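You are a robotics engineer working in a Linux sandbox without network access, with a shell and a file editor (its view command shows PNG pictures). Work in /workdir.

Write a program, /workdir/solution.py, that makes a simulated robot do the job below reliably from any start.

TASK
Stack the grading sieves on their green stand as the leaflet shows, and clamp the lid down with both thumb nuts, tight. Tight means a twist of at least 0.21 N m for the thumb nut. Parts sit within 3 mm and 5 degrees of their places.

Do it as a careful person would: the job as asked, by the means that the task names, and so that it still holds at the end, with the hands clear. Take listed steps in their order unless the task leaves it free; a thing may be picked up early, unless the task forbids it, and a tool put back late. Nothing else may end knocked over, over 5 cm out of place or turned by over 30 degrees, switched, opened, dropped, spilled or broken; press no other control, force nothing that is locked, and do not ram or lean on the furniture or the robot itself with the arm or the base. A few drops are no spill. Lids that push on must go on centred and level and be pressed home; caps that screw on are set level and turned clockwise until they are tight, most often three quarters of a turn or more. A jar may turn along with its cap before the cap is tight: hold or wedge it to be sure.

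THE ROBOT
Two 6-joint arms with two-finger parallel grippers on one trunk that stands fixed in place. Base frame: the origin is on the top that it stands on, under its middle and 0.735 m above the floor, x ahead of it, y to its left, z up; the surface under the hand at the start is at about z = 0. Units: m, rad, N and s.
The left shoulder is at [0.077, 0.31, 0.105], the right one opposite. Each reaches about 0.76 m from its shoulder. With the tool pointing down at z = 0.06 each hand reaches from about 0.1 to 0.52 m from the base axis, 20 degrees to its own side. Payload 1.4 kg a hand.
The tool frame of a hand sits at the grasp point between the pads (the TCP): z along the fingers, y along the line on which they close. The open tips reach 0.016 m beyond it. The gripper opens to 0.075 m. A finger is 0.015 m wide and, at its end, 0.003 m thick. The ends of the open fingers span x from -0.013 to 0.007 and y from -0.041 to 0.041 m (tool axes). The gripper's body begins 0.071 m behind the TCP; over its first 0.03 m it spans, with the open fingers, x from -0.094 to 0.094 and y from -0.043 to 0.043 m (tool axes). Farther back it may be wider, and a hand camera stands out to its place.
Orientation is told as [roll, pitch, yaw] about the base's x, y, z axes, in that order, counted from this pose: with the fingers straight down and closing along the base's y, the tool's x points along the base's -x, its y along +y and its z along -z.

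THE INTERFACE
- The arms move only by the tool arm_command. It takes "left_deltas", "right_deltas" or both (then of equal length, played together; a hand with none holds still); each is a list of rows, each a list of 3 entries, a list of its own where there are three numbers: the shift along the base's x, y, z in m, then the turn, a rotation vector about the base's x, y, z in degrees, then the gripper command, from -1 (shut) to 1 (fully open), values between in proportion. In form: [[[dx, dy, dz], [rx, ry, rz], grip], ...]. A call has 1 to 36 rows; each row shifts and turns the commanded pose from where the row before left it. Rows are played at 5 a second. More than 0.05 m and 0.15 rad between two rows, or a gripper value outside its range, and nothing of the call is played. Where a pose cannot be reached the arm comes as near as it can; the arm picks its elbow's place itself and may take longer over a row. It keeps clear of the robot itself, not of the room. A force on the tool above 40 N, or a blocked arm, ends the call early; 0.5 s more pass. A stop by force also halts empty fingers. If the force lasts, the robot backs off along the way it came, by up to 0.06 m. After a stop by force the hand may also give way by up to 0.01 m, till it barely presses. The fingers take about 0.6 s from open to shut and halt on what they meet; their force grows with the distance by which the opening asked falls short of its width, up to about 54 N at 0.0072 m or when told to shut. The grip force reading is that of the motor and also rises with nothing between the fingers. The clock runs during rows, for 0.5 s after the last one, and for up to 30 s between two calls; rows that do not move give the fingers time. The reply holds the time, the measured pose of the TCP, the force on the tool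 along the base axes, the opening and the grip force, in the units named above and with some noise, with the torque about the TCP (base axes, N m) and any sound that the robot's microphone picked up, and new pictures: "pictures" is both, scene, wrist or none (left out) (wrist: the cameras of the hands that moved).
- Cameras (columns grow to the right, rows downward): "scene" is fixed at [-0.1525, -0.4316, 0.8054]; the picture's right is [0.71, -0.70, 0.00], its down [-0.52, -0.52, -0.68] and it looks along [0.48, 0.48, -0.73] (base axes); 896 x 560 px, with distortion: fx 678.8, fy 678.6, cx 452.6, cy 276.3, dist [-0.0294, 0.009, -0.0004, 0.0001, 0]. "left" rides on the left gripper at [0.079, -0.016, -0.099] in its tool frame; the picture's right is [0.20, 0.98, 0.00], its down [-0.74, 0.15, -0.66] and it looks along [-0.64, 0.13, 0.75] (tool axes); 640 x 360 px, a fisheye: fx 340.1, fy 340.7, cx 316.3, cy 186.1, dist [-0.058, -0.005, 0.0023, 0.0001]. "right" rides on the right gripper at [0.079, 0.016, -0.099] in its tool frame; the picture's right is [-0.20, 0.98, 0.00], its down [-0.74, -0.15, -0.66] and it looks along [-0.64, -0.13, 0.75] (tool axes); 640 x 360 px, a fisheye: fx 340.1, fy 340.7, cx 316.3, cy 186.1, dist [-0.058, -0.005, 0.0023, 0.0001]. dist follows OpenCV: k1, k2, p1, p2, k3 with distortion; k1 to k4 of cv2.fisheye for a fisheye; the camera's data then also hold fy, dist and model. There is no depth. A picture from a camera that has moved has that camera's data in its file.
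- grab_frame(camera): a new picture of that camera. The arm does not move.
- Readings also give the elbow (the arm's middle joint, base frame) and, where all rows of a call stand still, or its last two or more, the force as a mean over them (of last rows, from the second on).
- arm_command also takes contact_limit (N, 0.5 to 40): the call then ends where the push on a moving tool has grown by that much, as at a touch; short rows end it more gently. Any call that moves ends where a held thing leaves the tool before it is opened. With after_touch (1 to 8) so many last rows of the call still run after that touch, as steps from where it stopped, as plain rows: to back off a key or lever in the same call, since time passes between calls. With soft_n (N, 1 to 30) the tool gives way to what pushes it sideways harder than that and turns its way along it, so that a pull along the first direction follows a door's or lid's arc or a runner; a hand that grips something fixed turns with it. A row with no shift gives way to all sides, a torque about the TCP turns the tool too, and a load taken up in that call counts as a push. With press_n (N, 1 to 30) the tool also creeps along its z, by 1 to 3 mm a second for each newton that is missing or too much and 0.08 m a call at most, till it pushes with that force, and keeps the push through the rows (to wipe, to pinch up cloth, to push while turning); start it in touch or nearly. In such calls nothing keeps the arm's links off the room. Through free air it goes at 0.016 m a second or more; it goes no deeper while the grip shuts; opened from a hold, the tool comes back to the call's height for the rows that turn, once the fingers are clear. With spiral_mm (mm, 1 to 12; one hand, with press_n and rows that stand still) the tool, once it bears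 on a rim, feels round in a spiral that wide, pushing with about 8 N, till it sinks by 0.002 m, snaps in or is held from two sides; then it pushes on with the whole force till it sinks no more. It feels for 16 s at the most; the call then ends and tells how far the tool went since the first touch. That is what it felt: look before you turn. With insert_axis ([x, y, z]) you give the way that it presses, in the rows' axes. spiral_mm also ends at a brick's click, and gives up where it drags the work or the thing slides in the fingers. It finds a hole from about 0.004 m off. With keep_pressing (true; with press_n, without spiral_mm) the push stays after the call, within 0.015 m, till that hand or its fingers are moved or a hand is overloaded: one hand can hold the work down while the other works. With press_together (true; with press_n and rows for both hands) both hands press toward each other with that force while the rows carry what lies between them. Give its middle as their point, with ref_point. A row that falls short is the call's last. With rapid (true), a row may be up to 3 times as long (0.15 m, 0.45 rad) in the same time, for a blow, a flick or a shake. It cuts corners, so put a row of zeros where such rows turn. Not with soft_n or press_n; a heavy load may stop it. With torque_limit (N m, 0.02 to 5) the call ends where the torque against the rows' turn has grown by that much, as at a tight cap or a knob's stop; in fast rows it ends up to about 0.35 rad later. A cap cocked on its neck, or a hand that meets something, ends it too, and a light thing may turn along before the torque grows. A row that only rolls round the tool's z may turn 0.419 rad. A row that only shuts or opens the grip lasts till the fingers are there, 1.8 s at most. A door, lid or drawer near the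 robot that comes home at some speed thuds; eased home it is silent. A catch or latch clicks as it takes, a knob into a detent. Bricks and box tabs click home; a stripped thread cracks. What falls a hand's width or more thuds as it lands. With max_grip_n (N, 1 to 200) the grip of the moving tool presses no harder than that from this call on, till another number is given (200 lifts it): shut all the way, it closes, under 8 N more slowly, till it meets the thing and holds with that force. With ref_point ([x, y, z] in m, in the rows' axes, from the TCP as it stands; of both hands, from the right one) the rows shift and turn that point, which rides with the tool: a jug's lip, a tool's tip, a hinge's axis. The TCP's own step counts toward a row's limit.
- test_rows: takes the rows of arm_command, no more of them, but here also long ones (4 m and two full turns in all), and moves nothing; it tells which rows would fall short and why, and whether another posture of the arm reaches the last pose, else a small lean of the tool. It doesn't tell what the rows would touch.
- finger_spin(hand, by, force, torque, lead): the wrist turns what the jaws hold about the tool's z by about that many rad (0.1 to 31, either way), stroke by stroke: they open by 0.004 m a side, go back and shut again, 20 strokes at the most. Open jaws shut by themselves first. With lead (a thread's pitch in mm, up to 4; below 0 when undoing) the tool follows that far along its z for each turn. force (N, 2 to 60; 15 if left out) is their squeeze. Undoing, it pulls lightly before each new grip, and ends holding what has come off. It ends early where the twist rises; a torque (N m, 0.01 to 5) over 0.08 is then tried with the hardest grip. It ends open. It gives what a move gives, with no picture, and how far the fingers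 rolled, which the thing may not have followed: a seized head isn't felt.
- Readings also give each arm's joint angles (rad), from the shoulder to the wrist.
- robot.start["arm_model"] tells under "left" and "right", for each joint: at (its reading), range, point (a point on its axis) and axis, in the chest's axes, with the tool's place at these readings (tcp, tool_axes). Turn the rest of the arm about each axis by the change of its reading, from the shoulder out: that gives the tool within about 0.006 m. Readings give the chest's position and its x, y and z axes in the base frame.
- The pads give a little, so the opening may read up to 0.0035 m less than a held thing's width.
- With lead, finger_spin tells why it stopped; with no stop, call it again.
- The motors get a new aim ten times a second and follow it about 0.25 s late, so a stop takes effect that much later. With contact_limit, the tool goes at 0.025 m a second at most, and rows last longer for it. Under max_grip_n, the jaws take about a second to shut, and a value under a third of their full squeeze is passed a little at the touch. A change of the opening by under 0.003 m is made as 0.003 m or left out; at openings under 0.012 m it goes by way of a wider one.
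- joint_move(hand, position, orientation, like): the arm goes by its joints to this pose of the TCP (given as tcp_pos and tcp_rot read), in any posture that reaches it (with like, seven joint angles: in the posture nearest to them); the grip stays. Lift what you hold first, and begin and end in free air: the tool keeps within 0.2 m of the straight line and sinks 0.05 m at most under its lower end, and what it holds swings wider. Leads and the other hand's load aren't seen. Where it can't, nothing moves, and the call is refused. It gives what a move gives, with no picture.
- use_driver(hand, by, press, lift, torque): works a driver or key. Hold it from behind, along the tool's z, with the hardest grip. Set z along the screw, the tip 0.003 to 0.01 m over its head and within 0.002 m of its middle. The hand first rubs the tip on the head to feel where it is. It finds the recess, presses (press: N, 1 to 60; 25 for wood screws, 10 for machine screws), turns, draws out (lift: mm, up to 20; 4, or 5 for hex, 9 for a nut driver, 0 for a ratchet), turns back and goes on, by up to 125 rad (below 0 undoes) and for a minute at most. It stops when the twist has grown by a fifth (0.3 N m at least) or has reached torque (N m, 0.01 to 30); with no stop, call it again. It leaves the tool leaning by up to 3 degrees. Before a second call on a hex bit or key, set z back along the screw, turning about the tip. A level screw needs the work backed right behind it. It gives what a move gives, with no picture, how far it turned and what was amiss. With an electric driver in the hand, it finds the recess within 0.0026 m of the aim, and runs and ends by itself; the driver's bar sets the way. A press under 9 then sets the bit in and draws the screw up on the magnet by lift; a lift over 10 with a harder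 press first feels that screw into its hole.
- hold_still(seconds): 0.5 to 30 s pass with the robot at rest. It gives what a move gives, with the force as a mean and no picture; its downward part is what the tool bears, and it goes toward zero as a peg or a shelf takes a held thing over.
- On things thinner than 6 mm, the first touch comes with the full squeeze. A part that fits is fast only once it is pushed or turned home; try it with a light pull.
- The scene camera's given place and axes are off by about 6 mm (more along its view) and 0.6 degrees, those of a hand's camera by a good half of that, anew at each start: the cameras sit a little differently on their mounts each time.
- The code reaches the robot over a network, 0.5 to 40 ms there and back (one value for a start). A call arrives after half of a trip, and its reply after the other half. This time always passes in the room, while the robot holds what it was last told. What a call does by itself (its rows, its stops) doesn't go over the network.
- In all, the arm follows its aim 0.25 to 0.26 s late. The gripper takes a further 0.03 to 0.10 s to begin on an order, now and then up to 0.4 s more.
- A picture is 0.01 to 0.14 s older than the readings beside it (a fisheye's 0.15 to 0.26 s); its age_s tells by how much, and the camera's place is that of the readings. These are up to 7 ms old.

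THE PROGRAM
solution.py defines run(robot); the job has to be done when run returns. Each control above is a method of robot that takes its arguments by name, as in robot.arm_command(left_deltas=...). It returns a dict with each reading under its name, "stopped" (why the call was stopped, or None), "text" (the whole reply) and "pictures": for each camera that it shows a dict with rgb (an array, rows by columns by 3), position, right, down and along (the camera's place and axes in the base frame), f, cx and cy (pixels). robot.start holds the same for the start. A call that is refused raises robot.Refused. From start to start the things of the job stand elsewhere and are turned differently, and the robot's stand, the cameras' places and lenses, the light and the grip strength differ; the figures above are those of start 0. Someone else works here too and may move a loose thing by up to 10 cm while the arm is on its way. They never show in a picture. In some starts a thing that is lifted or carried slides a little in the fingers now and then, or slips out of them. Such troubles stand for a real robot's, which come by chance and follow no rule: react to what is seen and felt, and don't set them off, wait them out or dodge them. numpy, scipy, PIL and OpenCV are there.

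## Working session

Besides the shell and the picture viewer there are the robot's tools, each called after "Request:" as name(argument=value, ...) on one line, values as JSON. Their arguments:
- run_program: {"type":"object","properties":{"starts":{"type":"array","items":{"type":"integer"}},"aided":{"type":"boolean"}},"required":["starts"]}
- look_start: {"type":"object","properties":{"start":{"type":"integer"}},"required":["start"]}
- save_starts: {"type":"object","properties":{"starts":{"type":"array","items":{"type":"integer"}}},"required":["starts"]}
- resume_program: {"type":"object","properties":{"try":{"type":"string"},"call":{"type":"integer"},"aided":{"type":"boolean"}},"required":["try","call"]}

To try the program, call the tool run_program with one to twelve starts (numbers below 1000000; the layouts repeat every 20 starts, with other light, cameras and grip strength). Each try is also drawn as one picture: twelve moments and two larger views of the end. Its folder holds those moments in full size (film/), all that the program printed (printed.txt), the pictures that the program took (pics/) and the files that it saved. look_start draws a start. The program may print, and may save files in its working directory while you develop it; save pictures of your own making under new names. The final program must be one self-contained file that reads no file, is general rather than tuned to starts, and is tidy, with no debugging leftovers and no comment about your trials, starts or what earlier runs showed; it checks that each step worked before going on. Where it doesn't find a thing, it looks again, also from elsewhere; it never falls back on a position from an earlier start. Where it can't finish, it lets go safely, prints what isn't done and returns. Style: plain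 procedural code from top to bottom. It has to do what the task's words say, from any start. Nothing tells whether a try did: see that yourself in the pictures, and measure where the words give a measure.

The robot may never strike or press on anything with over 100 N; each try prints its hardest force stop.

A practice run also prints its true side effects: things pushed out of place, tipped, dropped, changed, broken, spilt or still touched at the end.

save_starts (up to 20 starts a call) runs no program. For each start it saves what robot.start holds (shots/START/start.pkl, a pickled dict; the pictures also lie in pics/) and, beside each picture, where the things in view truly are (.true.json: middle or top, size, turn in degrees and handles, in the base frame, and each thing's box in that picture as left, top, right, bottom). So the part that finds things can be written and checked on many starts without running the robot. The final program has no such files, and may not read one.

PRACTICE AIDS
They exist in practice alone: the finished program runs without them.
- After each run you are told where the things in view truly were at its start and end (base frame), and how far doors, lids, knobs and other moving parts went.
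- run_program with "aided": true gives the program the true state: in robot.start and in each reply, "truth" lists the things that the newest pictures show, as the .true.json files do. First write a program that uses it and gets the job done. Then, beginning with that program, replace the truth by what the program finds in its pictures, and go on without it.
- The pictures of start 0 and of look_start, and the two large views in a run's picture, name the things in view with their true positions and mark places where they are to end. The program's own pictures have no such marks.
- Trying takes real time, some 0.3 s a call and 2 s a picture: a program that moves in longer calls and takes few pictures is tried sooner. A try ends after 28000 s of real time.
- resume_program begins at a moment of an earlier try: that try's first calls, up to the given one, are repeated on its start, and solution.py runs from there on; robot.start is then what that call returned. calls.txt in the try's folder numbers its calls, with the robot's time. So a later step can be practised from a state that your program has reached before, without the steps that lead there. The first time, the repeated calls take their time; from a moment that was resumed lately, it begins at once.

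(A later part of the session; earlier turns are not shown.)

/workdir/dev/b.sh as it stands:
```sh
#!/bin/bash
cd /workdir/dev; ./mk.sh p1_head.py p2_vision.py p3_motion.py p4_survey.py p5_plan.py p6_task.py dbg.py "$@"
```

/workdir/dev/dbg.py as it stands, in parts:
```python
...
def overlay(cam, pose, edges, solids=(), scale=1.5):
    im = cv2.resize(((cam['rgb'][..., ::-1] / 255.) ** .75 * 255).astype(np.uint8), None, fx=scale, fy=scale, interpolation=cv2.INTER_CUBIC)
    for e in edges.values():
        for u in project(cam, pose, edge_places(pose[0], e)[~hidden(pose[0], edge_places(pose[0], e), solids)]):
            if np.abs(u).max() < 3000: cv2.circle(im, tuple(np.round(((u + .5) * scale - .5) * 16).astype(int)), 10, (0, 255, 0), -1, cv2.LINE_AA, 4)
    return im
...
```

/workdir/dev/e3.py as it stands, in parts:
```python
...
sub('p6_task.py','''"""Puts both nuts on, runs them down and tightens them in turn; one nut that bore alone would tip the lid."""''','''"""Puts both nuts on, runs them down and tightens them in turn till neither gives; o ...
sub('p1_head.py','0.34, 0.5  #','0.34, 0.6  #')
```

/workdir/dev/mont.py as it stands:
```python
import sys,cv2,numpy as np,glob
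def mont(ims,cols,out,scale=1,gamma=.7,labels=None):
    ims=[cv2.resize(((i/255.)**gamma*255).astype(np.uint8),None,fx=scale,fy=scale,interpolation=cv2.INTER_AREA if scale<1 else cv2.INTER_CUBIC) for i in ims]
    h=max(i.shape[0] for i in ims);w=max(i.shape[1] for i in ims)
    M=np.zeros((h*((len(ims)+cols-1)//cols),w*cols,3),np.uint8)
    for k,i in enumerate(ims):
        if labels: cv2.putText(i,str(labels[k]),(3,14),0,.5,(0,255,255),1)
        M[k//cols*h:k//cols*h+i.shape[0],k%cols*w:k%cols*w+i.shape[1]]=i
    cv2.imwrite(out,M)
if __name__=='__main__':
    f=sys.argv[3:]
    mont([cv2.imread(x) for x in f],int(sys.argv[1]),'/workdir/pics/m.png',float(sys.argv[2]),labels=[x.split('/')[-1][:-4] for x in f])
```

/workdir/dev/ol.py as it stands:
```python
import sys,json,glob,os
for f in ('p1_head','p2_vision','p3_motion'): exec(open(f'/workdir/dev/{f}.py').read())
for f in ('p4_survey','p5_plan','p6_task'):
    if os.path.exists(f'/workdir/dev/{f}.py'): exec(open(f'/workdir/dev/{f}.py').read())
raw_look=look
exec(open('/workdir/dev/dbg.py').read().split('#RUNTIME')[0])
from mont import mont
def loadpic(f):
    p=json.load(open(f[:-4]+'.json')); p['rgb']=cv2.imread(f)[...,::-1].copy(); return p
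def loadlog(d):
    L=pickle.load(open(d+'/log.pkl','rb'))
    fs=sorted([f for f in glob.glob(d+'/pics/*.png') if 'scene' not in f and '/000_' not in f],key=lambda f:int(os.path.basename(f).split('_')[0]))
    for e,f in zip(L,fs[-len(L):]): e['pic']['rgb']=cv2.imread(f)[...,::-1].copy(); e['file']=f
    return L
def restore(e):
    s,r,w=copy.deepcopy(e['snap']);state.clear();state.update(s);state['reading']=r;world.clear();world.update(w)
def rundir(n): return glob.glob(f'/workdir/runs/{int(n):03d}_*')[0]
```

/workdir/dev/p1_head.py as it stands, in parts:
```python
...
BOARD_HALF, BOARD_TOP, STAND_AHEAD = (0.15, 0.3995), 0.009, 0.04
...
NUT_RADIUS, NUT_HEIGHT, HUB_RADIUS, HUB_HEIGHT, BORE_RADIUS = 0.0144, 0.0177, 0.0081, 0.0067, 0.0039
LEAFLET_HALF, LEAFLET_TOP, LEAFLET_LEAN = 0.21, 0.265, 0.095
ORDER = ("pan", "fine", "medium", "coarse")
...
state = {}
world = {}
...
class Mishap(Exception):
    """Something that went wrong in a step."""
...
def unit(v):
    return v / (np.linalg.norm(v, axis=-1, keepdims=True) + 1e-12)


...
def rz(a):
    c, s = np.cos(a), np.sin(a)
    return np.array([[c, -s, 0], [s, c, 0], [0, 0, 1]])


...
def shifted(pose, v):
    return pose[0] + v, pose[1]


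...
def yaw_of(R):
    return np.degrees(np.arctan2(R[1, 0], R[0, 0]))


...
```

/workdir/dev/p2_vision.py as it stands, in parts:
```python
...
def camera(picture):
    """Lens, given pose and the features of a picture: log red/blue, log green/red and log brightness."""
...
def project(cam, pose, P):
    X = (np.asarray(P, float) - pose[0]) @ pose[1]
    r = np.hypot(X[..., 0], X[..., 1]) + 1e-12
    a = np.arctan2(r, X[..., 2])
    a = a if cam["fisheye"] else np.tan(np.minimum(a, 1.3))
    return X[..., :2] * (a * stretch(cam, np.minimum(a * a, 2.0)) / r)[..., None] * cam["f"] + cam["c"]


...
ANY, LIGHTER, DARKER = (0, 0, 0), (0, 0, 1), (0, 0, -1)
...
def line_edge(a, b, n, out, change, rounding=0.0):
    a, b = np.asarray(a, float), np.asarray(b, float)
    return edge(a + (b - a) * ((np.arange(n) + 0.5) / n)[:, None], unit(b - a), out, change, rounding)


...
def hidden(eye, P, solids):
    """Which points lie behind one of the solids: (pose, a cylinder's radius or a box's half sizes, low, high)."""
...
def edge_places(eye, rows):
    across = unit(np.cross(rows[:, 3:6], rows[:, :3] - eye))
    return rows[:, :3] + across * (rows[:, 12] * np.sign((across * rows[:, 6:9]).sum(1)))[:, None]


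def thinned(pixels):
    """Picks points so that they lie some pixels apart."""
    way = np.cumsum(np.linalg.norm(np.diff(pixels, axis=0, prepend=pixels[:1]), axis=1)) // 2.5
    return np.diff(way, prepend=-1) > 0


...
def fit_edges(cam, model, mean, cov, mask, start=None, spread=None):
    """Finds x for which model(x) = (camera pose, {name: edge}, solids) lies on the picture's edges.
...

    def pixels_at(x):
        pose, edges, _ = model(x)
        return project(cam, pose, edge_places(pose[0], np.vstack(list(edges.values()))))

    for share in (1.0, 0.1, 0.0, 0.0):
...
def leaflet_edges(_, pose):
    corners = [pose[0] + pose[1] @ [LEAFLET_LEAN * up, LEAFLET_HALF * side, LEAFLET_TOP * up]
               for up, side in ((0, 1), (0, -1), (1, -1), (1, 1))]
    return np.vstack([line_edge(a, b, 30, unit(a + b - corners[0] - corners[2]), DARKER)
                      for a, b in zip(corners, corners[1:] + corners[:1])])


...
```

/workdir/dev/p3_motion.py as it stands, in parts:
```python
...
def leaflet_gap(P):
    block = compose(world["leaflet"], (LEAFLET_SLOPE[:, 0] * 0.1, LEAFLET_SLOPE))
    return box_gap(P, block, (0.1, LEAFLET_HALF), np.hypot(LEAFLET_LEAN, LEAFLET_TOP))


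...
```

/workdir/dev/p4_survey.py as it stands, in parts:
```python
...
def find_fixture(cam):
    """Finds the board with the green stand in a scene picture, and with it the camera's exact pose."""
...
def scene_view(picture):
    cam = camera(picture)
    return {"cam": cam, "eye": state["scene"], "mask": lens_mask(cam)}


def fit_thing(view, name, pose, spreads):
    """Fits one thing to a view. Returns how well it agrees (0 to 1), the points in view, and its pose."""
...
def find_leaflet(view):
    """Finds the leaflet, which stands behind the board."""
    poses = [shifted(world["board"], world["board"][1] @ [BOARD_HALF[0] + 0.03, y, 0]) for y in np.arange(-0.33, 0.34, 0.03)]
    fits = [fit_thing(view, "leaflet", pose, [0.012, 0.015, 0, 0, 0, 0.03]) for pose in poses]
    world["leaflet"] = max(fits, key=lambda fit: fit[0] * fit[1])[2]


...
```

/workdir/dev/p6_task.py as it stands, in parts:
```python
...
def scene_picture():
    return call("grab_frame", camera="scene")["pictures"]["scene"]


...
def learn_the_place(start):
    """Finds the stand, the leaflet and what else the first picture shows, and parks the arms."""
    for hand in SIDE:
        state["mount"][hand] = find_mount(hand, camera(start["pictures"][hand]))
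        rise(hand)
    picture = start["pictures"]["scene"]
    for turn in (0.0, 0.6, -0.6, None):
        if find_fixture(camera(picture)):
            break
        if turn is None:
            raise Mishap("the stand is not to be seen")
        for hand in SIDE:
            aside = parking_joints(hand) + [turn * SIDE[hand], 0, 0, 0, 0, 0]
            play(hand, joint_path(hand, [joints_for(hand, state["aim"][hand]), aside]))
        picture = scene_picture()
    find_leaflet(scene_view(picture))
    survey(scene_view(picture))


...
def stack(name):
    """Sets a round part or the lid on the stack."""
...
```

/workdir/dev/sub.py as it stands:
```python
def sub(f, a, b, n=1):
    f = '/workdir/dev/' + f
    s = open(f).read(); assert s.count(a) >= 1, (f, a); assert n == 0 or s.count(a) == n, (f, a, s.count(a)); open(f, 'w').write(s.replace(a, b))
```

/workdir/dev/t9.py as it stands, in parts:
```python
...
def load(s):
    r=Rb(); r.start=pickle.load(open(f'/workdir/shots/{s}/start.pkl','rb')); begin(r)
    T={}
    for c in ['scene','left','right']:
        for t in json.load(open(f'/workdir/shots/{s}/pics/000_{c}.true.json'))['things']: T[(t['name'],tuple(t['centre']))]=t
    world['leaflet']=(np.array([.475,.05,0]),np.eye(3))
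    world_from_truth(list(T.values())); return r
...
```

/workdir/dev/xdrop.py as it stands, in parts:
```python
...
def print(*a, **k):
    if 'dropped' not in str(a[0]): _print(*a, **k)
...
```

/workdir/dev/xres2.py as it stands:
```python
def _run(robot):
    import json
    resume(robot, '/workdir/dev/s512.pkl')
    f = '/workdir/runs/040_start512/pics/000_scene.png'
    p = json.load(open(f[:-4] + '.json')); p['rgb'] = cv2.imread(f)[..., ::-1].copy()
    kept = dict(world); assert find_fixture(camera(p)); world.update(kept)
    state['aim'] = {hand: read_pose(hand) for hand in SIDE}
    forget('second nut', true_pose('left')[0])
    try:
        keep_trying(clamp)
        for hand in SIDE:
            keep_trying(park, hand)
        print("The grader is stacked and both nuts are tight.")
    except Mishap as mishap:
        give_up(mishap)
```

```bash
cd /workdir/dev; ls ../runs/042_start512 ../runs/042_start512/film ../runs/040_start512/film; tail -40 ../runs/042_start512/trace.txt | cut -c1-260; cat > t50.py <<'E'
from ol import *
L=loadlog(rundir(42))
restore(L[0])
print(world['leaflet'], world['board'], world['stand'])
for k,v in world['things'].items(): print(k,v[0])
for e in L[:6]:
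    print(e['file'], [(t['name'],t['centre'],t.get('size'),t['yaw']) for t in e['truth'] or [] if 'leaflet' in t['name'] or 'nut' in t['name']])
print(leaflet_gap(np.array([[0.472,0.357,0.005]])))
E
python3 t50.py
```

```text
../runs/040_start512/film:
00_0s.png
01_40s.png
02_80s.png
03_116s.png
04_175s.png
05_249s.png
06_340s.png
07_445s.png
08_547s.png
09_624s.png
10_648s.png
11_676s.png

../runs/042_start512:
calls.txt
end.pkl
film
film.png
log.pkl
look000.jpg
look001.jpg
look002.jpg
look003.jpg
look004.jpg
look005.jpg
look006.jpg
look007.jpg
look008.jpg
look009.jpg
look010.jpg
look011.jpg
look012.jpg
look013.jpg
look014.jpg
look015.jpg
look016.jpg
look017.jpg
look018.jpg
look019.jpg
look020.jpg
look021.jpg
look022.jpg
look023.jpg
look024.jpg
look025.jpg
look026.jpg
look027.jpg
look028.jpg
look029.jpg
look030.jpg
look031.jpg
look032.jpg
look033.jpg
look034.jpg
look035.jpg
look036.jpg
look037.jpg
look038.jpg
look039.jpg
look040.jpg
look041.jpg
look042.jpg
look043.jpg
look044.jpg
look045.jpg
look046.jpg
look047.jpg
look048.jpg
look049.jpg
look050.jpg
look051.jpg
look052.jpg
look053.jpg
look054.jpg
look055.jpg
look056.jpg
look057.jpg
look058.jpg
look059.jpg
look060.jpg
look061.jpg
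look062.jpg
look063.jpg
look064.jpg
look065.jpg
look066.jpg
pics
printed.txt
solution.py
trace.txt

../runs/042_start512/film:
00_0s.png
01_52s.png
02_91s.png
03_157s.png
04_223s.png
05_342s.png
06_472s.png
07_598s.png
08_703s.png
09_837s.png
10_936s.png
11_1007s.png
  File "solution.py", line 1950, in run
    try: _run(robot)
         ~~~~^^^^^^^
  File "solution.py", line 1963, in _run
    keep_trying(clamp)
    ~~~~~~~~~~~^^^^^^^
  File "solution.py", line 1824, in keep_trying
    return step(*arguments)
  File "solution.py", line 1792, in clamp
    start_nut(name)
    ~~~~~~~~~^^^^^^
  File "solution.py", line 1934, in g
    r = fn(*a, **k)
  File "solution.py", line 1660, in start_nut
    plan = fetch(name)
  File "solution.py", line 1619, in fetch
    find(name)
    ~~~~^^^^^^
  File "solution.py", line 1934, in g
    r = fn(*a, **k)
  File "solution.py", line 1419, in find
    survey(view)
    ~~~~~~^^^^^^
  File "solution.py", line 1191, in survey
    find_nuts(view)
    ~~~~~~~~~^^^^^^
  File "solution.py", line 1178, in find_nuts
    quality, points, pose = fit_nut(view, name, point)
                            ~~~~~~~^^^^^^^^^^^^^^^^^^^
  File "solution.py", line 1152, in fit_nut
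    fits += [fit_thing(view, name, pose, [spread, spread, 0.001, 0.12, 0.12, 0]) for pose in poses]
             ~~~~~~~~~^^^^^^^^^^^^^^^^^^^^^^^^^^^^^^^^^^^^^^^^^^^^^^^^^^^^^^^^^^
  File "solution.py", line 1025, in fit_thing
    fit = fit_edges(view["cam"], model, np.zeros(len(loose)), np.diag(np.square(spreads)[loose]), view["mask"])
  File "solution.py", line 439, in fit_edges
    J = np.stack([((pixels_at(x + 1e-6 * e) - u) * normals).sum(1) / 1e-6 for e in np.eye(len(x))], 1)
                    ~~~~~~~~~~~~~~~~~~~~~~~~^~~
ValueError: operands could not be broadcast together with shapes (94,2) (100,2) 

! calls 445 looks 67 real 618 s
(array([0.4717, 0.1952, 0.    ]), array([[ 0.9999,  0.0168,  0.    ],
       [-0.0168,  0.9999,  0.    ],
       [ 0.    ,  0.    ,  1.    ]])) (array([0.2923, 0.1958, 0.    ]), array([[ 1.    ,  0.0009,  0.    ],
       [-0.0009,  1.    ,  0.    ],
       [ 0.    ,  0.    ,  1.    ]])) (array([0.3323, 0.1957, 0.    ]), array([[ 1.    ,  0.0009,  0.    ],
       [-0.0009,  1.    ,  0.    ],
       [ 0.    ,  0.    ,  1.    ]]))
pan [0.3337 0.1962 0.027 ]
fine [0.3326 0.1966 0.061 ]
medium [0.3334 0.1971 0.095 ]
coarse [0.3334 0.1976 0.129 ]
lid [0.3316 0.196  0.163 ]
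first nut [0.3322 0.1256 0.182 ]
/workdir/runs/042_start512/pics/371_left.png [('thumb nut', [0.341, 0.126, 0.191], [0.03, 0.03, 0.018], -106.0), ('thumb nut', [0.476, 0.359, 0.015], [0.03, 0.03, 0.018], 93.0), ('sieve leaflet', [0.573, 0.075, 0.133], [0.42, 0.193, 0.265], -91.0)]
/workdir/runs/042_start512/pics/374_left.png [('thumb nut', [0.341, 0.126, 0.191], [0.03, 0.03, 0.018], -106.0), ('thumb nut', [0.476, 0.359, 0.015], [0.03, 0.03, 0.018], 93.0), ('sieve leaflet', [0.573, 0.075, 0.133], [0.42, 0.193, 0.265], -91.0)]
/workdir/runs/042_start512/pics/378_left.png [('thumb nut', [0.341, 0.126, 0.191], [0.03, 0.03, 0.018], -106.0), ('thumb nut', [0.476, 0.359, 0.015], [0.03, 0.03, 0.018], 93.0), ('sieve leaflet', [0.573, 0.075, 0.133], [0.42, 0.193, 0.265], -91.0)]
/workdir/runs/042_start512/pics/381_left.png [('thumb nut', [0.341, 0.126, 0.191], [0.03, 0.03, 0.018], -106.0), ('thumb nut', [0.476, 0.359, 0.015], [0.03, 0.03, 0.018], 93.0), ('sieve leaflet', [0.573, 0.075, 0.133], [0.42, 0.193, 0.265], -91.0)]
/workdir/runs/042_start512/pics/385_left.png [('thumb nut', [0.341, 0.126, 0.191], [0.03, 0.03, 0.018], -106.0), ('thumb nut', [0.476, 0.359, 0.015], [0.03, 0.03, 0.018], 93.0)]
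/workdir/runs/042_start512/pics/389_right.png [('thumb nut', [0.341, 0.126, 0.191], [0.03, 0.03, 0.018], -106.0), ('thumb nut', [0.476, 0.359, 0.015], [0.03, 0.03, 0.018], 93.0), ('sieve leaflet', [0.573, 0.075, 0.133], [0.42, 0.193, 0.265], -91.0)]
[0.0039]
```

```bash
cd /workdir; python3 dev/mont.py 2 0.8 runs/040_start512/pics/000_scene.png runs/040_start512/film/11_676s.png runs/042_start512/film/08_703s.png runs/042_start512/film/11_1007s.png; ls shots | tr '\n' ' '; grep -n "STOP\|SOUND" runs/042_start512/trace.txt | head -20
```

```text
0 1 10 11 12 13 14 15 16 17 18 19 2 3 4 5 6 7 8 9 
```

View /workdir/pics/m.png

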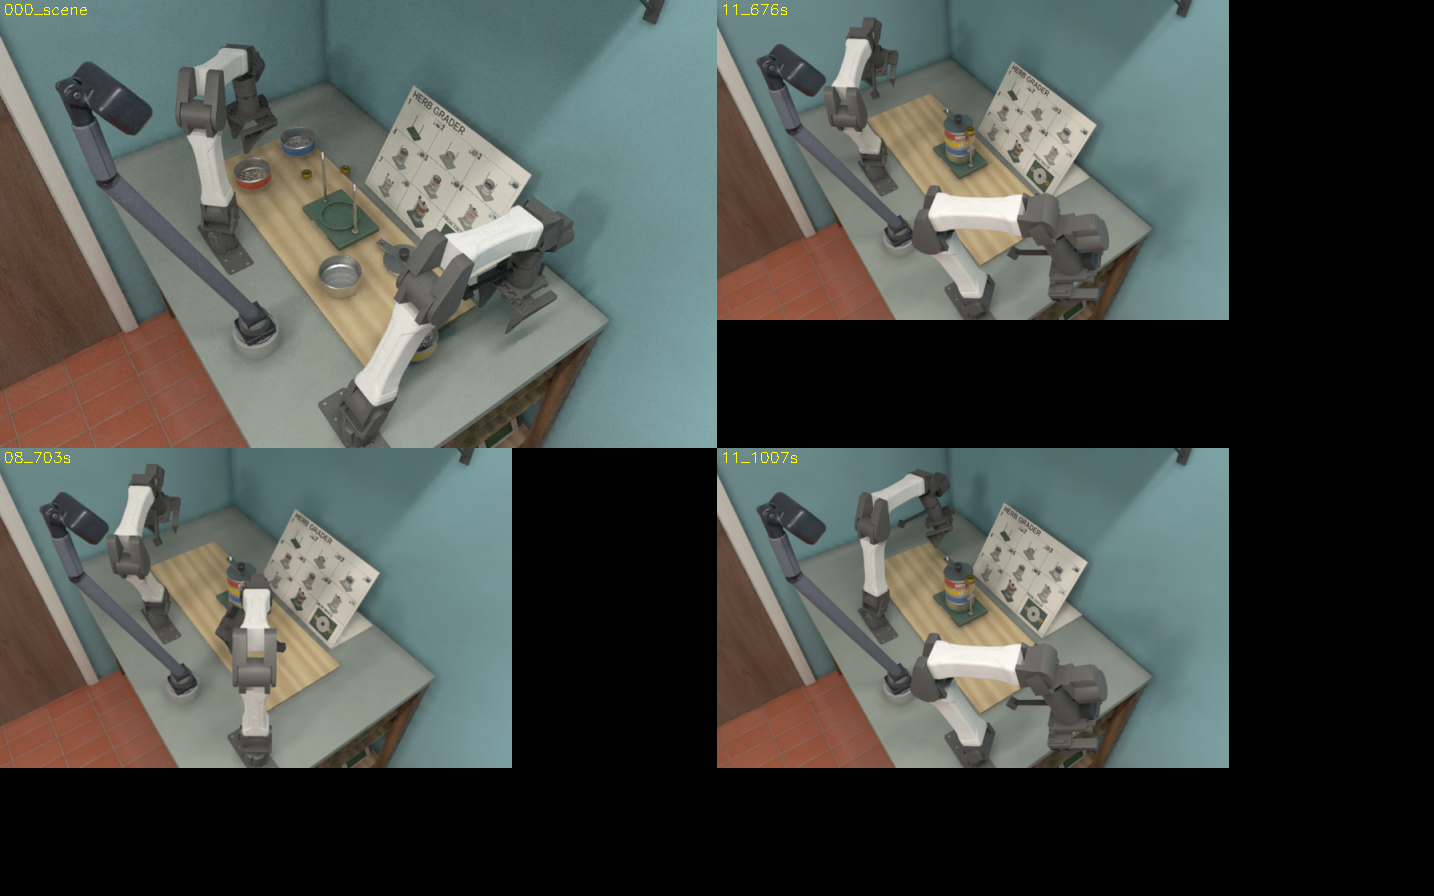

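```bash
cd /workdir/dev; ls ../shots/0 ../shots/0/pics; cat > t51.py <<'E'
from ol import *
import time
truth={}
for s in range(20):
    T=json.load(open(glob.glob(f'/workdir/shots/{s}/pics/*scene*.true.json')[0]))
    T=T if isinstance(T,list) else T.get('things',T)
    truth[s]={t['name']:t for t in T}
    l=truth[s].get('sieve leaflet'); b=[t for n,t in truth[s].items() if 'board' in n or 'mat' in n]
    print(s,l and (l['centre'],l['yaw']),[(t['name'],t['centre'],t['yaw']) for t in b])
E
python3 t51.py
```

```text
../shots/0:
pics
start.pkl

../shots/0/pics:
000_left.json
000_left.png
000_left.true.json
000_right.json
000_right.png
000_right.true.json
000_scene.json
000_scene.png
000_scene.true.json
0 ([0.626, 0.029, 0.133], -89.0) [('sieve work board', [0.351, 0.096, 0.005], -90.0)]
1 ([0.571, 0.015, 0.133], -90.0) [('sieve work board', [0.301, 0.146, 0.005], -90.0)]
2 ([0.571, -0.107, 0.133], -89.0) [('sieve work board', [0.301, 0.046, 0.005], -90.0)]
3 None [('sieve work board', [0.301, 0.196, 0.005], -90.0)]
4 ([0.57, 0.048, 0.133], -90.0) [('sieve work board', [0.301, 0.196, 0.005], -90.0)]
5 ([0.574, 0.03, 0.133], -91.0) [('sieve work board', [0.301, 0.146, 0.005], -90.0)]
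6 ([0.625, -0.032, 0.133], -91.0) [('sieve work board', [0.351, 0.096, 0.005], -90.0)]
7 ([0.621, -0.008, 0.133], -89.0) [('sieve work board', [0.351, 0.096, 0.005], -90.0)]
8 ([0.569, 0.046, 0.133], -89.0) [('sieve work board', [0.301, 0.146, 0.005], -90.0)]
9 ([0.566, -0.074, 0.133], -90.0) [('sieve work board', [0.301, 0.046, 0.005], -90.0)]
10 ([0.617, -0.04, 0.133], -90.0) [('sieve work board', [0.351, 0.096, 0.005], -90.0)]
11 ([0.573, 0.044, 0.133], -90.0) [('sieve work board', [0.301, 0.146, 0.005], -90.0)]
12 ([0.573, 0.075, 0.133], -91.0) [('sieve work board', [0.301, 0.196, 0.005], -90.0)]
13 ([0.62, -0.002, 0.133], -89.0) [('sieve work board', [0.351, 0.196, 0.005], -90.0)]
14 ([0.616, -0.024, 0.133], -90.0) [('sieve work board', [0.351, 0.096, 0.005], -90.0)]
15 ([0.574, 0.021, 0.133], -91.0) [('sieve work board', [0.301, 0.146, 0.005], -90.0)]
16 ([0.624, 0.026, 0.133], -90.0) [('sieve work board', [0.351, 0.146, 0.005], -90.0)]
17 ([0.572, -0.084, 0.133], -91.0) [('sieve work board', [0.301, 0.046, 0.005], -90.0)]
18 ([0.566, -0.074, 0.133], -90.0) [('sieve work board', [0.301, 0.046, 0.005], -90.0)]
19 ([0.623, -0.015, 0.133], -92.0) [('sieve work board', [0.351, 0.096, 0.005], -90.0)]
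```

```bash
cd /workdir/dev; cat > t52.py <<'E'
from ol import *
import time,re,pickle
truth={}
for s in range(20):
    T=json.load(open(glob.glob(f'/workdir/shots/{s}/pics/*scene*.true.json')[0]))
    T=T if isinstance(T,list) else T.get('things',T)
    truth[s]={t['name']:t for t in T}
files={}
for f in sorted(glob.glob('/workdir/runs/*/pics/000_scene.png')):
    n=int(re.search(r'start(\d+)',f).group(1))
    files.setdefault(n,f)
print(len(files))
cases=[]
for n,f in sorted(files.items()):
    if n<300: continue
    world.clear(); world.update(things={},stack=[],rods={})
    p=loadpic(f)
    if not find_fixture(camera(p)): print(n,'no fixture'); continue
    t=time.time()
    find_leaflet(scene_view(p))
    l=truth[n%20].get('sieve leaflet')
    cases.append((n,f,dict(world),state['scene'],l and l['centre']))
    print(n,np.round(world['leaflet'][0][:2]+[0.0965,0],3), l and np.round((world['leaflet'][0][:2]+[0.0965,0]-l['centre'][:2])*1e3), round(time.time()-t,1))
pickle.dump(cases,open('leafcases.pkl','wb'))
E
python3 t52.py
```

```text
120
324 [0.572 0.035] [  2. -13.] 1.0
325 [0.572 0.009] [ -2. -21.] 1.2
326 [ 0.645 -0.048] [ 20. -16.] 1.1
327 [ 0.62  -0.022] [ -1. -14.] 0.8
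328 [0.578 0.008] [  9. -38.] 1.1
329 [ 0.568 -0.111] [  2. -37.] 0.9
330 [0.623 0.106] [  6. 146.] 0.8
331 [0.589 0.035] [16. -9.] 1.0
332 [0.581 0.065] [  8. -10.] 1.0
333 [0.628 0.003] [8. 5.] 0.8
337 [ 0.568 -0.099] [ -4. -15.] 0.7
402 [ 0.58  -0.111] [ 9. -4.] 1.2
403 [0.581 0.115] None 1.3
405 [0.575 0.028] [ 1. -2.] 0.9
406 [ 0.616 -0.049] [ -9. -17.] 0.9
407 [ 0.629 -0.008] [ 8. -0.] 0.8
408 [0.572 0.033] [  3. -13.] 0.9
409 [ 0.58  -0.068] [14.  6.] 0.9
410 [ 0.629 -0.088] [ 12. -48.] 1.4
411 [0.579 0.045] [6. 1.] 1.0
412 [0.571 0.077] [-2.  2.] 1.1
413 [ 0.622 -0.004] [ 2. -2.] 1.0
414 [ 0.621 -0.031] [ 5. -7.] 0.7
415 [0.587 0.02 ] [13. -1.] 1.0
417 [ 0.569 -0.086] [-3. -2.] 1.0
418 [ 0.568 -0.093] [  2. -19.] 1.1
452 [0.575 0.075] [2. 0.] 1.0
453 no fixture
454 no fixture
455 [ 0.572 -0.027] [ -2. -48.] 0.6
456 [0.632 0.018] [ 8. -8.] 0.9
457 [ 0.576 -0.084] [ 4. -0.] 0.7
458 [ 0.561 -0.096] [ -5. -22.] 0.7
459 [ 0.625 -0.013] [2. 2.] 0.9
460 [0.625 0.015] [ -1. -14.] 0.9
461 [0.562 0.005] [ -9. -10.] 0.9
462 [ 0.58  -0.102] [9. 5.] 0.9
463 [0.563 0.102] None 1.0
464 [0.58  0.032] [ 10. -16.] 1.0
465 [0.576 0.036] [2. 6.] 0.9
466 [ 0.62  -0.039] [-5. -7.] 0.8
500 [0.625 0.01 ] [ -1. -19.] 0.8
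501 [0.579 0.11 ] [ 8. 95.] 1.0
502 [ 0.565 -0.107] [-6. -0.] 1.1
503 [0.574 0.132] None 1.1
504 [0.556 0.062] [-14.  14.] 0.9
505 [0.576 0.02 ] [  2. -10.] 1.0
506 [ 0.629 -0.023] [4. 9.] 1.0
507 no fixture
508 [0.577 0.042] [ 8. -4.] 0.9
509 [ 0.569 -0.083] [ 3. -9.] 0.7
510 [ 0.62  -0.051] [  3. -11.] 0.9
511 [0.578 0.013] [  5. -31.] 0.7
512 [0.568 0.195] [ -5. 120.] 1.0
513 [ 0.613 -0.014] [ -7. -12.] 1.0
514 no fixture
515 [0.587 0.015] [13. -6.] 1.0
516 no fixture
517 [ 0.583 -0.093] [11. -9.] 0.6
518 [ 0.588 -0.089] [ 22. -15.] 0.7
519 [ 0.616 -0.103] [ -7. -88.] 0.9
```

```bash
cd /workdir/dev; cat > t53.py <<'E'
from ol import *
cases=pickle.load(open('leafcases.pkl','rb'))
out=[]
for n,f,w,sc,c in cases:
    if n in (330,501,512,519,410,455,518,503,500):
        world.clear(); world.update(w); state['scene']=sc
        v=scene_view(loadpic(f))
        im=overlay(v['cam'],sc,{'l':leaflet_edges(0,w['leaflet'])},scale=1)
        if c:
            tp=(np.array([c[0]-0.0965,c[1],0]),np.eye(3))
            for u in project(v['cam'],sc,leaflet_edges(0,tp)[:,:3]): cv2.circle(im,tuple(np.round(u).astype(int)),1,(0,0,255),-1)
        cv2.imwrite(f'/tmp/l{n}.png',im[:400,200:800]); out.append(f'/tmp/l{n}.png')
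mont(out,3,1.0) if 0 else os.system('python3 /workdir/dev/mont.py 3 1 '+' '.join(out))
E
python3 t53.py
```

```text
(no output)
```

View /workdir/pics/m.png

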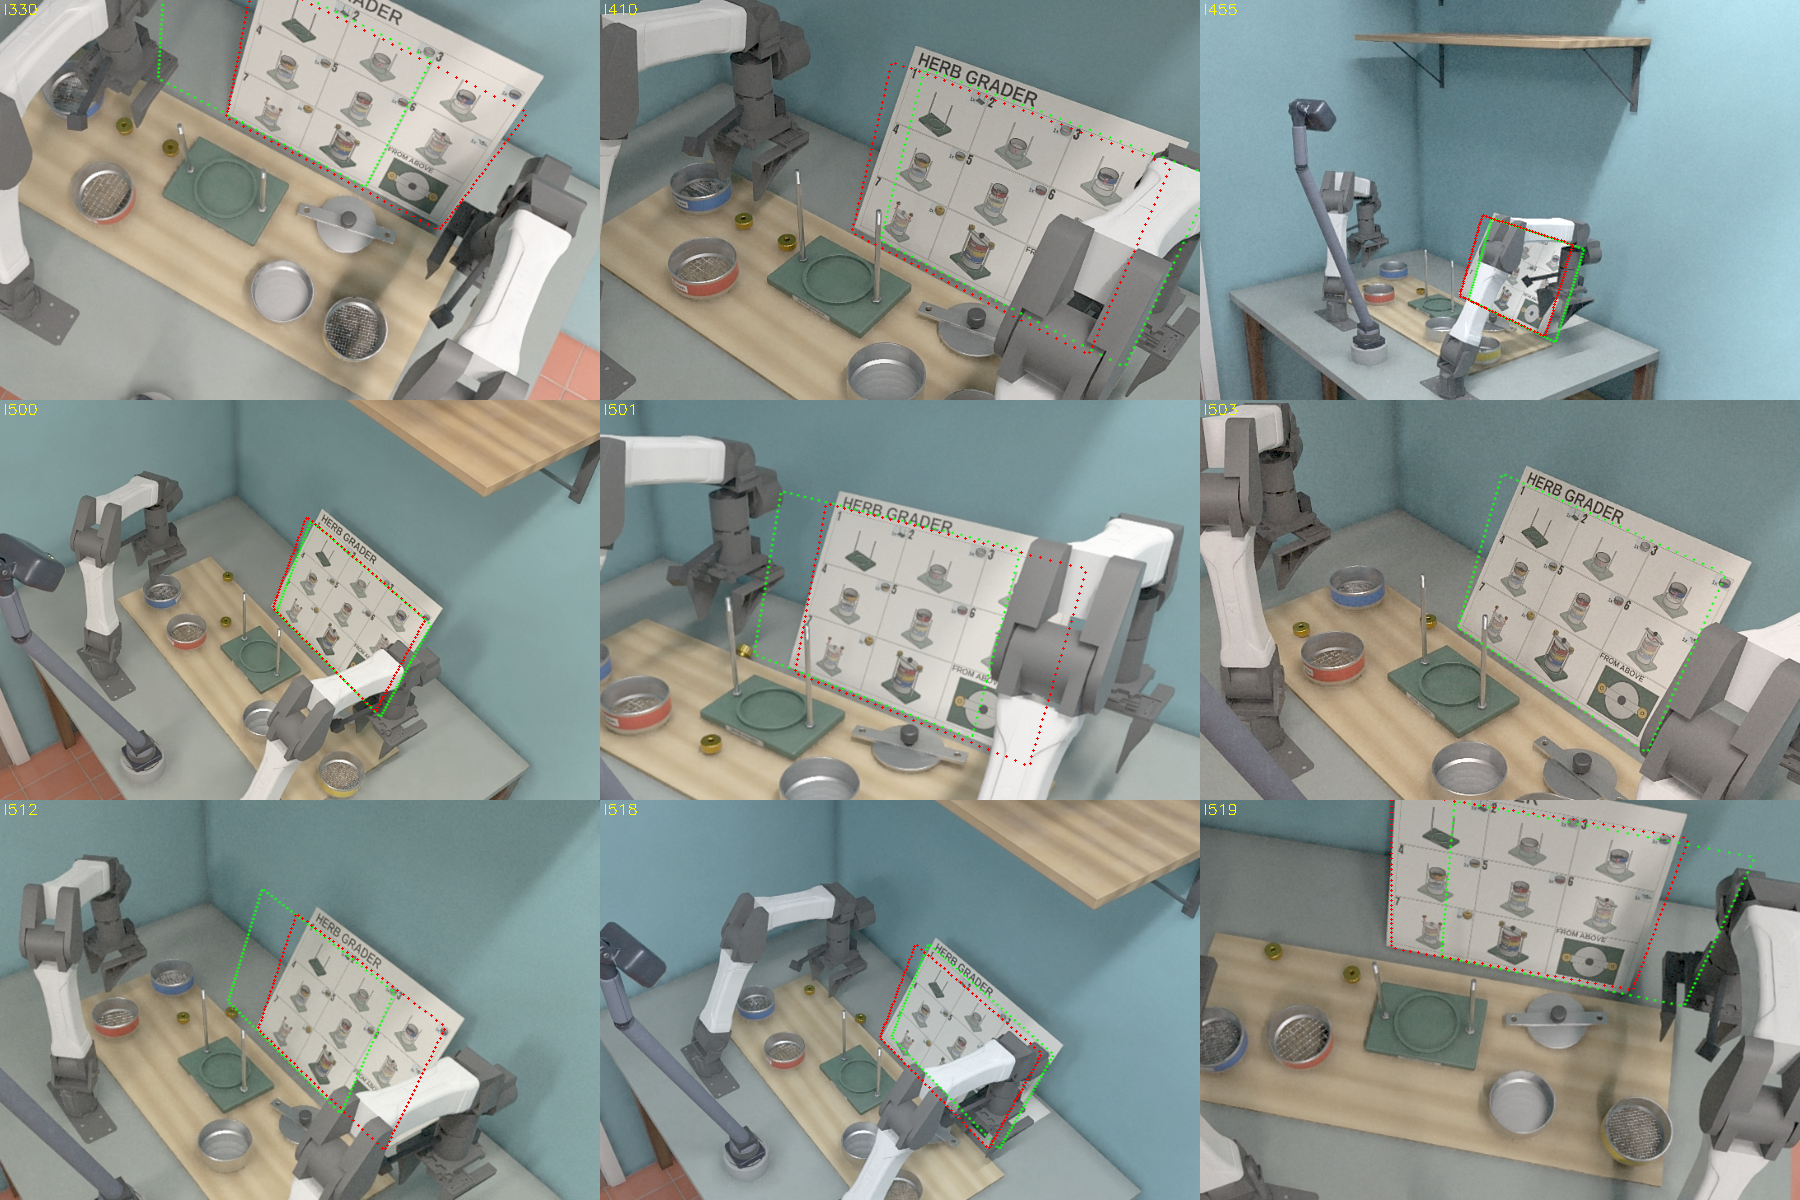

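```bash
cd /workdir/dev; cat > t54.py <<'E'
from ol import *
cases=pickle.load(open('leafcases.pkl','rb'))
R=[]
for n,f,w,sc,c in cases:
    if not c: continue
    world.clear(); world.update(w); state['scene']=sc
    v=scene_view(loadpic(f))
    def model(x):
        pose=(np.array([c[0]-0.0965+x[0],c[1]+x[1],0]),rz(x[2]))
        corners = [pose[0] + pose[1] @ [x[3] * up, x[5] * side, x[4] * up] for up, side in ((0, 1), (0, -1), (1, -1), (1, 1))]
        return sc,{'l':np.vstack([line_edge(a, b, 30, unit(a + b - corners[0] - corners[2]), DARKER) for a, b in zip(corners, corners[1:] + corners[:1])])},[]
    fit=fit_edges(v['cam'],model,np.array([0,0,0,0.134,0.265,0.21]),np.diag(np.array([.004,.003,.02,.01,.002,.002])**2),v['mask'])
    R.append(np.r_[fit['x'],fit['quality']])
R=np.array(R); print(len(R)); print(np.median(R,0), R.std(0)); print(np.sort(R[:,-1]))
E
python3 t54.py
```

```text
53
[ 0.0019  0.0017 -0.0028  0.1491  0.2646  0.2112  0.7702] [0.0055 0.0043 0.0146 0.0048 0.0008 0.0017 0.172 ]
[0.184  0.3584 0.4195 0.4798 0.5024 0.5121 0.5298 0.5333 0.5405 0.5522 0.6011 0.6381 0.6691 0.7108 0.7142 0.7169 0.7195 0.7202 0.7204 0.7427 0.7429 0.7506 0.7598 0.7634 0.7654 0.7696 0.7702 0.7874
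 0.7938 0.7967 0.7993 0.8022 0.8065 0.8137 0.8214 0.8231 0.8441 0.8477 0.8524 0.865  0.8663 0.8778 0.9027 0.9141 0.9234 0.93   0.942  0.9588 0.9696 0.9771 0.9866 0.9917 0.993 ]
```

```bash
cd /workdir/dev; cp p1_head.py keep/p1_v3.py; cp p2_vision.py keep/p2_v3.py; cp p3_motion.py keep/p3_v3.py; cp p4_survey.py keep/p4_v3.py; cp p5_plan.py keep/p5_v3.py; cp p6_task.py keep/p6_v3.py
python3 - <<'E'
from sub import sub
sub('p1_head.py','LEAFLET_HALF, LEAFLET_TOP, LEAFLET_LEAN = 0.21, 0.265, 0.095','LEAFLET_HALF, LEAFLET_TOP, LEAFLET_LEAN = 0.211, 0.265, 0.15')
E
cat > t55.py <<'E'
from ol import *
import re
truth={}
for s in range(20):
    T=json.load(open(glob.glob(f'/workdir/shots/{s}/pics/*scene*.true.json')[0]))
    truth[s]={t['name']:t for t in T}
files={}
for f in sorted(glob.glob('/workdir/runs/*/pics/000_scene.png')):
    files.setdefault(int(re.search(r'start(\d+)',f).group(1)),f)
if not os.path.exists('leafcases2.pkl'):
    cases=[]
    for n,f in sorted(files.items()):
        world.clear(); world.update(things={},stack=[],rods={})
        if find_fixture(camera(loadpic(f))):
            l=truth[n%20].get('sieve leaflet')
            cases.append((n,f,dict(world),state['scene'],l and l['centre']))
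    pickle.dump(cases,open('leafcases2.pkl','wb'))
E=[]
for n,f,w,sc,c in pickle.load(open('leafcases2.pkl','rb')):
    world.clear(); world.update(w); state['scene']=sc
    view=scene_view(loadpic(f))
    poses = [shifted(world["board"], world["board"][1] @ [BOARD_HALF[0] + 0.03, y, 0]) for y in np.arange(-0.33, 0.34, 0.03)]
    fits = [fit_thing(view, "leaflet", pose, [0.012, 0.015, 0, 0, 0, 0.03]) for pose in poses]
    q,pts,p= max(fits, key=lambda fit: fit[0] * fit[1])
    e=(p[0][:2]+[0.095,0]-c[:2])*1e3 if c else np.zeros(2)
    E.append(np.r_[e,q])
    if np.abs(e).max()>10 or q<0.45 or not c: print(n,np.round(p[0][:2],3),np.round(e),round(q,2),pts,round(yaw_of(p[1]),1))
E=np.array(E); print(len(E),np.percentile(np.abs(E),[50,90,99],axis=0))
E
python3 t55.py
```

```text
Traceback (most recent call last):
  File "/workdir/dev/t55.py", line 6, in <module>
    truth[s]={t['name']:t for t in T}
              ~^^^^^^^^
TypeError: string indices must be integers, not 'str'
```

```bash
cd /workdir/dev; sed -i "s/    truth\[s\]={t\['name'\]:t for t in T}/    T=T if isinstance(T,list) else T.get('things',T)\n&/" t55.py; python3 t55.py
```

```text
1 [0.47  0.026] [-6. 11.] 0.83 120 0.8
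2 [ 0.463 -0.112] [-13.  -5.] 0.78 120 1.4
3 [0.479 0.128] [0. 0.] 0.86 120 1.2
5 [0.492 0.041] [13. 11.] 0.72 120 -1.0
21 [ 0.486 -0.   ] [ 10. -15.] 0.77 120 -1.1
23 [0.47  0.124] [0. 0.] 0.76 120 1.7
26 [ 0.545 -0.02 ] [15. 12.] 0.68 120 -1.2
30 [ 0.511 -0.04 ] [-11.  -0.] 0.75 120 0.5
31 [0.465 0.042] [-13.  -2.] 0.74 120 0.0
37 [ 0.481 -0.074] [ 4. 10.] 0.77 120 -0.6
40 [0.519 0.023] [-12.  -6.] 0.96 79 0.4
100 [0.526 0.015] [ -5. -14.] 0.79 120 0.5
103 [0.472 0.131] [0. 0.] 0.86 120 1.5
105 [0.473 0.045] [-6. 15.] 0.97 120 -0.7
106 [ 0.513 -0.036] [-17.  -4.] 0.75 120 -0.8
107 [ 0.537 -0.006] [11.  2.] 0.76 120 -0.7
111 [0.475 0.067] [-3. 23.] 0.84 120 0.2
212 [0.498 0.079] [20.  4.] 0.71 120 -1.6
213 [ 0.514 -0.008] [-11.  -6.] 0.78 120 1.3
214 [ 0.515 -0.014] [-6. 10.] 0.67 120 -0.6
216 [0.529 0.013] [  0. -13.] 0.94 120 -0.2
219 [ 0.515 -0.013] [-13.   2.] 0.83 80 -2.2
220 [0.51  0.042] [-21.  13.] 0.7 120 1.5
221 [0.471 0.004] [ -5. -11.] 0.82 120 -0.2
223 [0.495 0.123] [0. 0.] 0.9 120 1.0
326 [ 0.547 -0.034] [17. -2.] 0.68 120 -2.1
329 [ 0.469 -0.092] [ -2. -18.] 0.74 120 -0.3
403 [0.484 0.12 ] [0. 0.] 0.92 120 1.2
406 [ 0.519 -0.032] [-11.  -0.] 0.77 120 -0.5
409 [ 0.459 -0.061] [-12.  13.] 0.74 120 0.4
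411 [0.482 0.058] [ 4. 14.] 0.76 120 0.7
412 [0.473 0.091] [-5. 16.] 0.86 120 -1.0
415 [0.49  0.021] [11. -0.] 0.94 120 -1.7
457 [ 0.479 -0.067] [ 2. 17.] 0.77 120 -0.6
461 [0.465 0.013] [-11.  -2.] 0.89 120 -0.5
462 [ 0.482 -0.118] [  6. -11.] 0.72 115 1.4
463 [0.465 0.118] [0. 0.] 0.75 120 1.9
501 [0.483 0.035] [ 7. 20.] 0.67 120 0.3
503 [0.477 0.13 ] [0. 0.] 0.74 120 1.7
504 [0.46  0.067] [-15.  19.] 0.92 120 1.0
506 [ 0.531 -0.021] [ 1. 11.] 0.83 120 -0.6
511 [0.482 0.029] [  4. -15.] 0.75 120 -0.8
515 [0.491 0.02 ] [12. -1.] 0.83 120 -1.0
517 [ 0.487 -0.073] [10. 11.] 0.8 119 -0.8
114 [[ 4.5863  4.8929  0.7692]
 [12.0444 13.4537  0.9163]
 [19.968  19.442   0.9818]]
```

```bash
cd /workdir/dev; python3 - <<'E'
from sub import sub
sub('p2_vision.py','''    def pixels_at(x):
        pose, edges, _ = model(x)
        return project(cam, pose, edge_places(pose[0], np.vstack(list(edges.values()))))
''','''    def pixels_at(x, count):
        pose, edges, _ = model(x)
        return np.resize(project(cam, pose, edge_places(pose[0], np.vstack(list(edges.values())))), (count, 2))
''')
sub('p2_vision.py','''        J = np.stack([((pixels_at(x + 1e-6 * e) - u) * normals).sum(1) / 1e-6 for e in np.eye(len(x))], 1)
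        keep = (u > 2).all(1) & (u < size - 3).all(1) & ((P - pose[0]) @ pose[1][:, 2] > 0) & (np.abs(J).max(1) < 3e4)
        keep &= ~hidden(pose[0], P, solids) & thinned(u)
''','''        J = np.stack([((pixels_at(x + 1e-6 * e, len(u)) - u) * normals).sum(1) / 1e-6 for e in np.eye(len(x))], 1)
        steady = np.abs(J).max(1) < 3e4  # points jump where a face turns out of sight
        keep = (u > 2).all(1) & (u < size - 3).all(1) & ((P - pose[0]) @ pose[1][:, 2] > 0)
        keep &= steady & ~hidden(pose[0], P, solids) & thinned(u)
''')
sub('p4_survey.py','''    """Finds the leaflet, which stands behind the board."""''','''    """Notes the likeliest place of the leaflet, which stands behind the board. Returns whether it is clearly seen."""''')
sub('p4_survey.py','''    world["leaflet"] = max(fits, key=lambda fit: fit[0] * fit[1])[2]
''','''    quality, _, world["leaflet"] = max(fits, key=lambda fit: fit[0] * fit[1])
    return quality > 0.45
''')
sub('p6_task.py','''        if find_fixture(camera(picture)):
            break
        if turn is None:
            raise Mishap("the stand is not to be seen")
''','''        if (find_fixture(camera(picture)) and find_leaflet(scene_view(picture))) or turn is None:
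            break
''')
sub('p6_task.py','''        picture = scene_picture()
    find_leaflet(scene_view(picture))
''','''        picture = scene_picture()
    if "stand" not in world:
        raise Mishap("the stand is not to be seen")
''')
sub('xres2.py',"world.update(kept)\n","world.update(kept); assert find_leaflet(scene_view(p)); print('! leaflet', world['leaflet'][0])\n")
E
./b.sh xres2.py
```

```text
(no output)
```

Request:
resume_program(try="040_start512", call=326, aided=true)

```text
start 512: the program ran to its end; ended at 868 s after 267 calls; force stops 0; side effects: none; picture: runs/043_start512/film.png
truly, at the start (base frame, m): catch pan middle [0.231, 0.026, 0.03], turned -90.0 degrees; fine sieve middle [0.404, 0.519, 0.03], turned 138.0 degrees; medium sieve middle [0.269, -0.202, 0.03], turned -63.0 degrees; coarse sieve middle [0.229, 0.466, 0.03], turned 75.0 degrees; clamp lid middle [0.391, -0.009, 0.03], turned -78.0 degrees; thumb nut middle [0.358, 0.394, 0.018], turned 2.0 degrees; thumb nut middle [0.461, 0.355, 0.01], turned 28.0 degrees; sieve work board middle [0.301, 0.196, 0.005], turned -90.0 degrees; sieve stand middle [0.341, 0.196, 0.101], turned -90.0 degrees; sieve leaflet middle [0.573, 0.075, 0.133], turned -91.0 degrees
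truly, at the end (base frame, m): catch pan middle [0.342, 0.196, 0.048], turned -106.0 degrees; fine sieve middle [0.343, 0.196, 0.082], turned 17.0 degrees; medium sieve middle [0.342, 0.196, 0.116], turned -16.0 degrees; coarse sieve middle [0.342, 0.196, 0.15], turned -27.0 degrees; clamp lid middle [0.341, 0.197, 0.183], turned -90.0 degrees; thumb nut middle [0.341, 0.126, 0.189], turned -107.0 degrees; thumb nut middle [0.341, 0.266, 0.189], turned 23.0 degrees; sieve work board middle [0.301, 0.196, 0.005], turned -90.0 degrees; sieve stand middle [0.341, 0.196, 0.101], turned -90.0 degrees
c264 ! leaflet [0.4687 0.0766 0.    ]
c499 The grader is stacked and both nuts are tight.
c499 ! calls 499 looks 31 real 891 s
```

```bash
cd /workdir; grep -v "^   look\|^     lower\|h/miss" runs/043_start512/trace.txt | cut -c1-200 | head -70
```

```text
! leaflet [0.4687 0.0766 0.    ]
>> run_down c264 t447.4 -1
>> start_nut c264 t447.4 second nut
>> find c264 t447.4 second nut
>> look_at c264 t447.4
   nut 95 0.79 69 [483.2 359.   14.7]<yaw -179 tilt 95>
>> study_nut c266 t453.0 second nut
>> look_at c266 t453.0
   nut 88 0.86 95 [460.  356.3  12.9]<yaw 1 tilt 88>
   plan second nut {rating: -2.75, hand: left, grip: [-4.2 -0.7 21.2]<yaw 10 tilt 140>, axes: <yaw 38 tilt 140>, rod: 1, last: -62.15}
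   relay second nut {rating: 1.10, hand: left, grip: [-9.2  0.  10.8]<yaw 0 tilt 80>, pose: [227.4 305.   17.9]<yaw -61 tilt 59>}
>> pick c268 t457.5 second nut
>> put_down c279 t475.0 left
>> find c292 t492.3 second nut
>> study_nut c292 t492.3 second nut
>> look_at c292 t492.3
   nut 1 0.83 79 [225.2 307.1   8. ]<yaw 0 tilt 1>
   plan second nut {rating: 0.74, hand: left, grip: [-1.7  2.9 21.8]<yaw -60 tilt 146>, axes: <yaw 38 tilt 146>, rod: 1, last: -62.15}
>> pick c294 t495.8 second nut
>> insert c306 t519.7 left
   offset [0. 0.] 0.00
   offset [1.1 0. ] 1.10
   offset [-1.1  0. ] 0.00
>> run_down c348 t565.9 1
   sweep [[1.0, -0.9, -1.4], [-1.0, 0.2, -0.4], [0.1, -0.2, -0.1], [0.5, -0.6, -0.2]] [0.01, 0.01, 0.02, 0.05]
   run second nut 4 185.45 lag [0.2 1.5 0.7]
   run second nut 4 183.79 lag [0.1 0.7 1.4]
   run second nut 4 182.09 lag [-1.1  1.2  1.5]
   run second nut 4 180.43 lag [-0.6  1.1  1.8]
>> run_down c379 t665.8 -1
   run first nut 4 180.10 lag [1.2 4.3 1. ]
>> tighten c388 t693.5 -1
   tighten first nut [0.   0.07 0.05 0.11 0.01 0.03 0.03 0.02 0.02 0.04 0.08] 0.03
   tighten first nut [0.   0.07 0.05 0.11 0.01 0.03 0.03 0.02 0.02 0.04 0.08 0.04 0.05 0.04 0.07 0.08 0.1  0.24 0.27 0.26 0.39 0.38 0.41 0.44 0.54] 0.03
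   tighten first nut [0.   0.07 0.05 0.11 0.01 0.03 0.03 0.02 0.02 0.04 0.08 0.04 0.05 0.04 0.07 0.08 0.1  0.24 0.27 0.26 0.39 0.38 0.41 0.44 0.54 0.37 0.47 0.32 0.17 0.31 0.45 0.6  0.63] 0.03
The first nut took a twist of 0.60 N m.
>> tighten c430 t755.1 1
   tighten second nut [0.   0.09 0.11 0.14 0.17 0.22 0.16 0.17 0.17 0.2  0.28 0.24 0.22 0.21 0.25] 0.03
   tighten second nut [0.   0.09 0.11 0.14 0.17 0.22 0.16 0.17 0.17 0.2  0.28 0.24 0.22 0.21 0.25 0.17 0.12 0.31 0.29 0.31 0.34 0.4  0.41 0.47 0.61 0.55 0.41 0.15 0.37 0.71] 0.03
   SOUND 468 left hand out of reach, approached as far as the arm can: row 1 (row 1: the arm can't take that pose from this posture; short by 0.0 m and 0.07 rad)
The second nut took a twist of 0.61 N m.
>> tighten c469 t814.8 -1
   tighten first nut [0.   0.57 0.46 0.42 0.25 0.39 0.65 0.62] 0.03
The first nut took a twist of 0.62 N m.
>> tighten c483 t839.5 1
   tighten second nut [0.   0.16 0.58 0.6  0.49 0.42 0.23 0.59 0.77] 0.03
   SOUND 497 left hand out of reach, approached as far as the arm can: row 1 (row 1: the arm can't take that pose from this posture; short by 0.0 m and 0.07 rad)
The second nut took a twist of 0.60 N m.
The grader is stacked and both nuts are tight.
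! calls 499 looks 31 real 891 s
```

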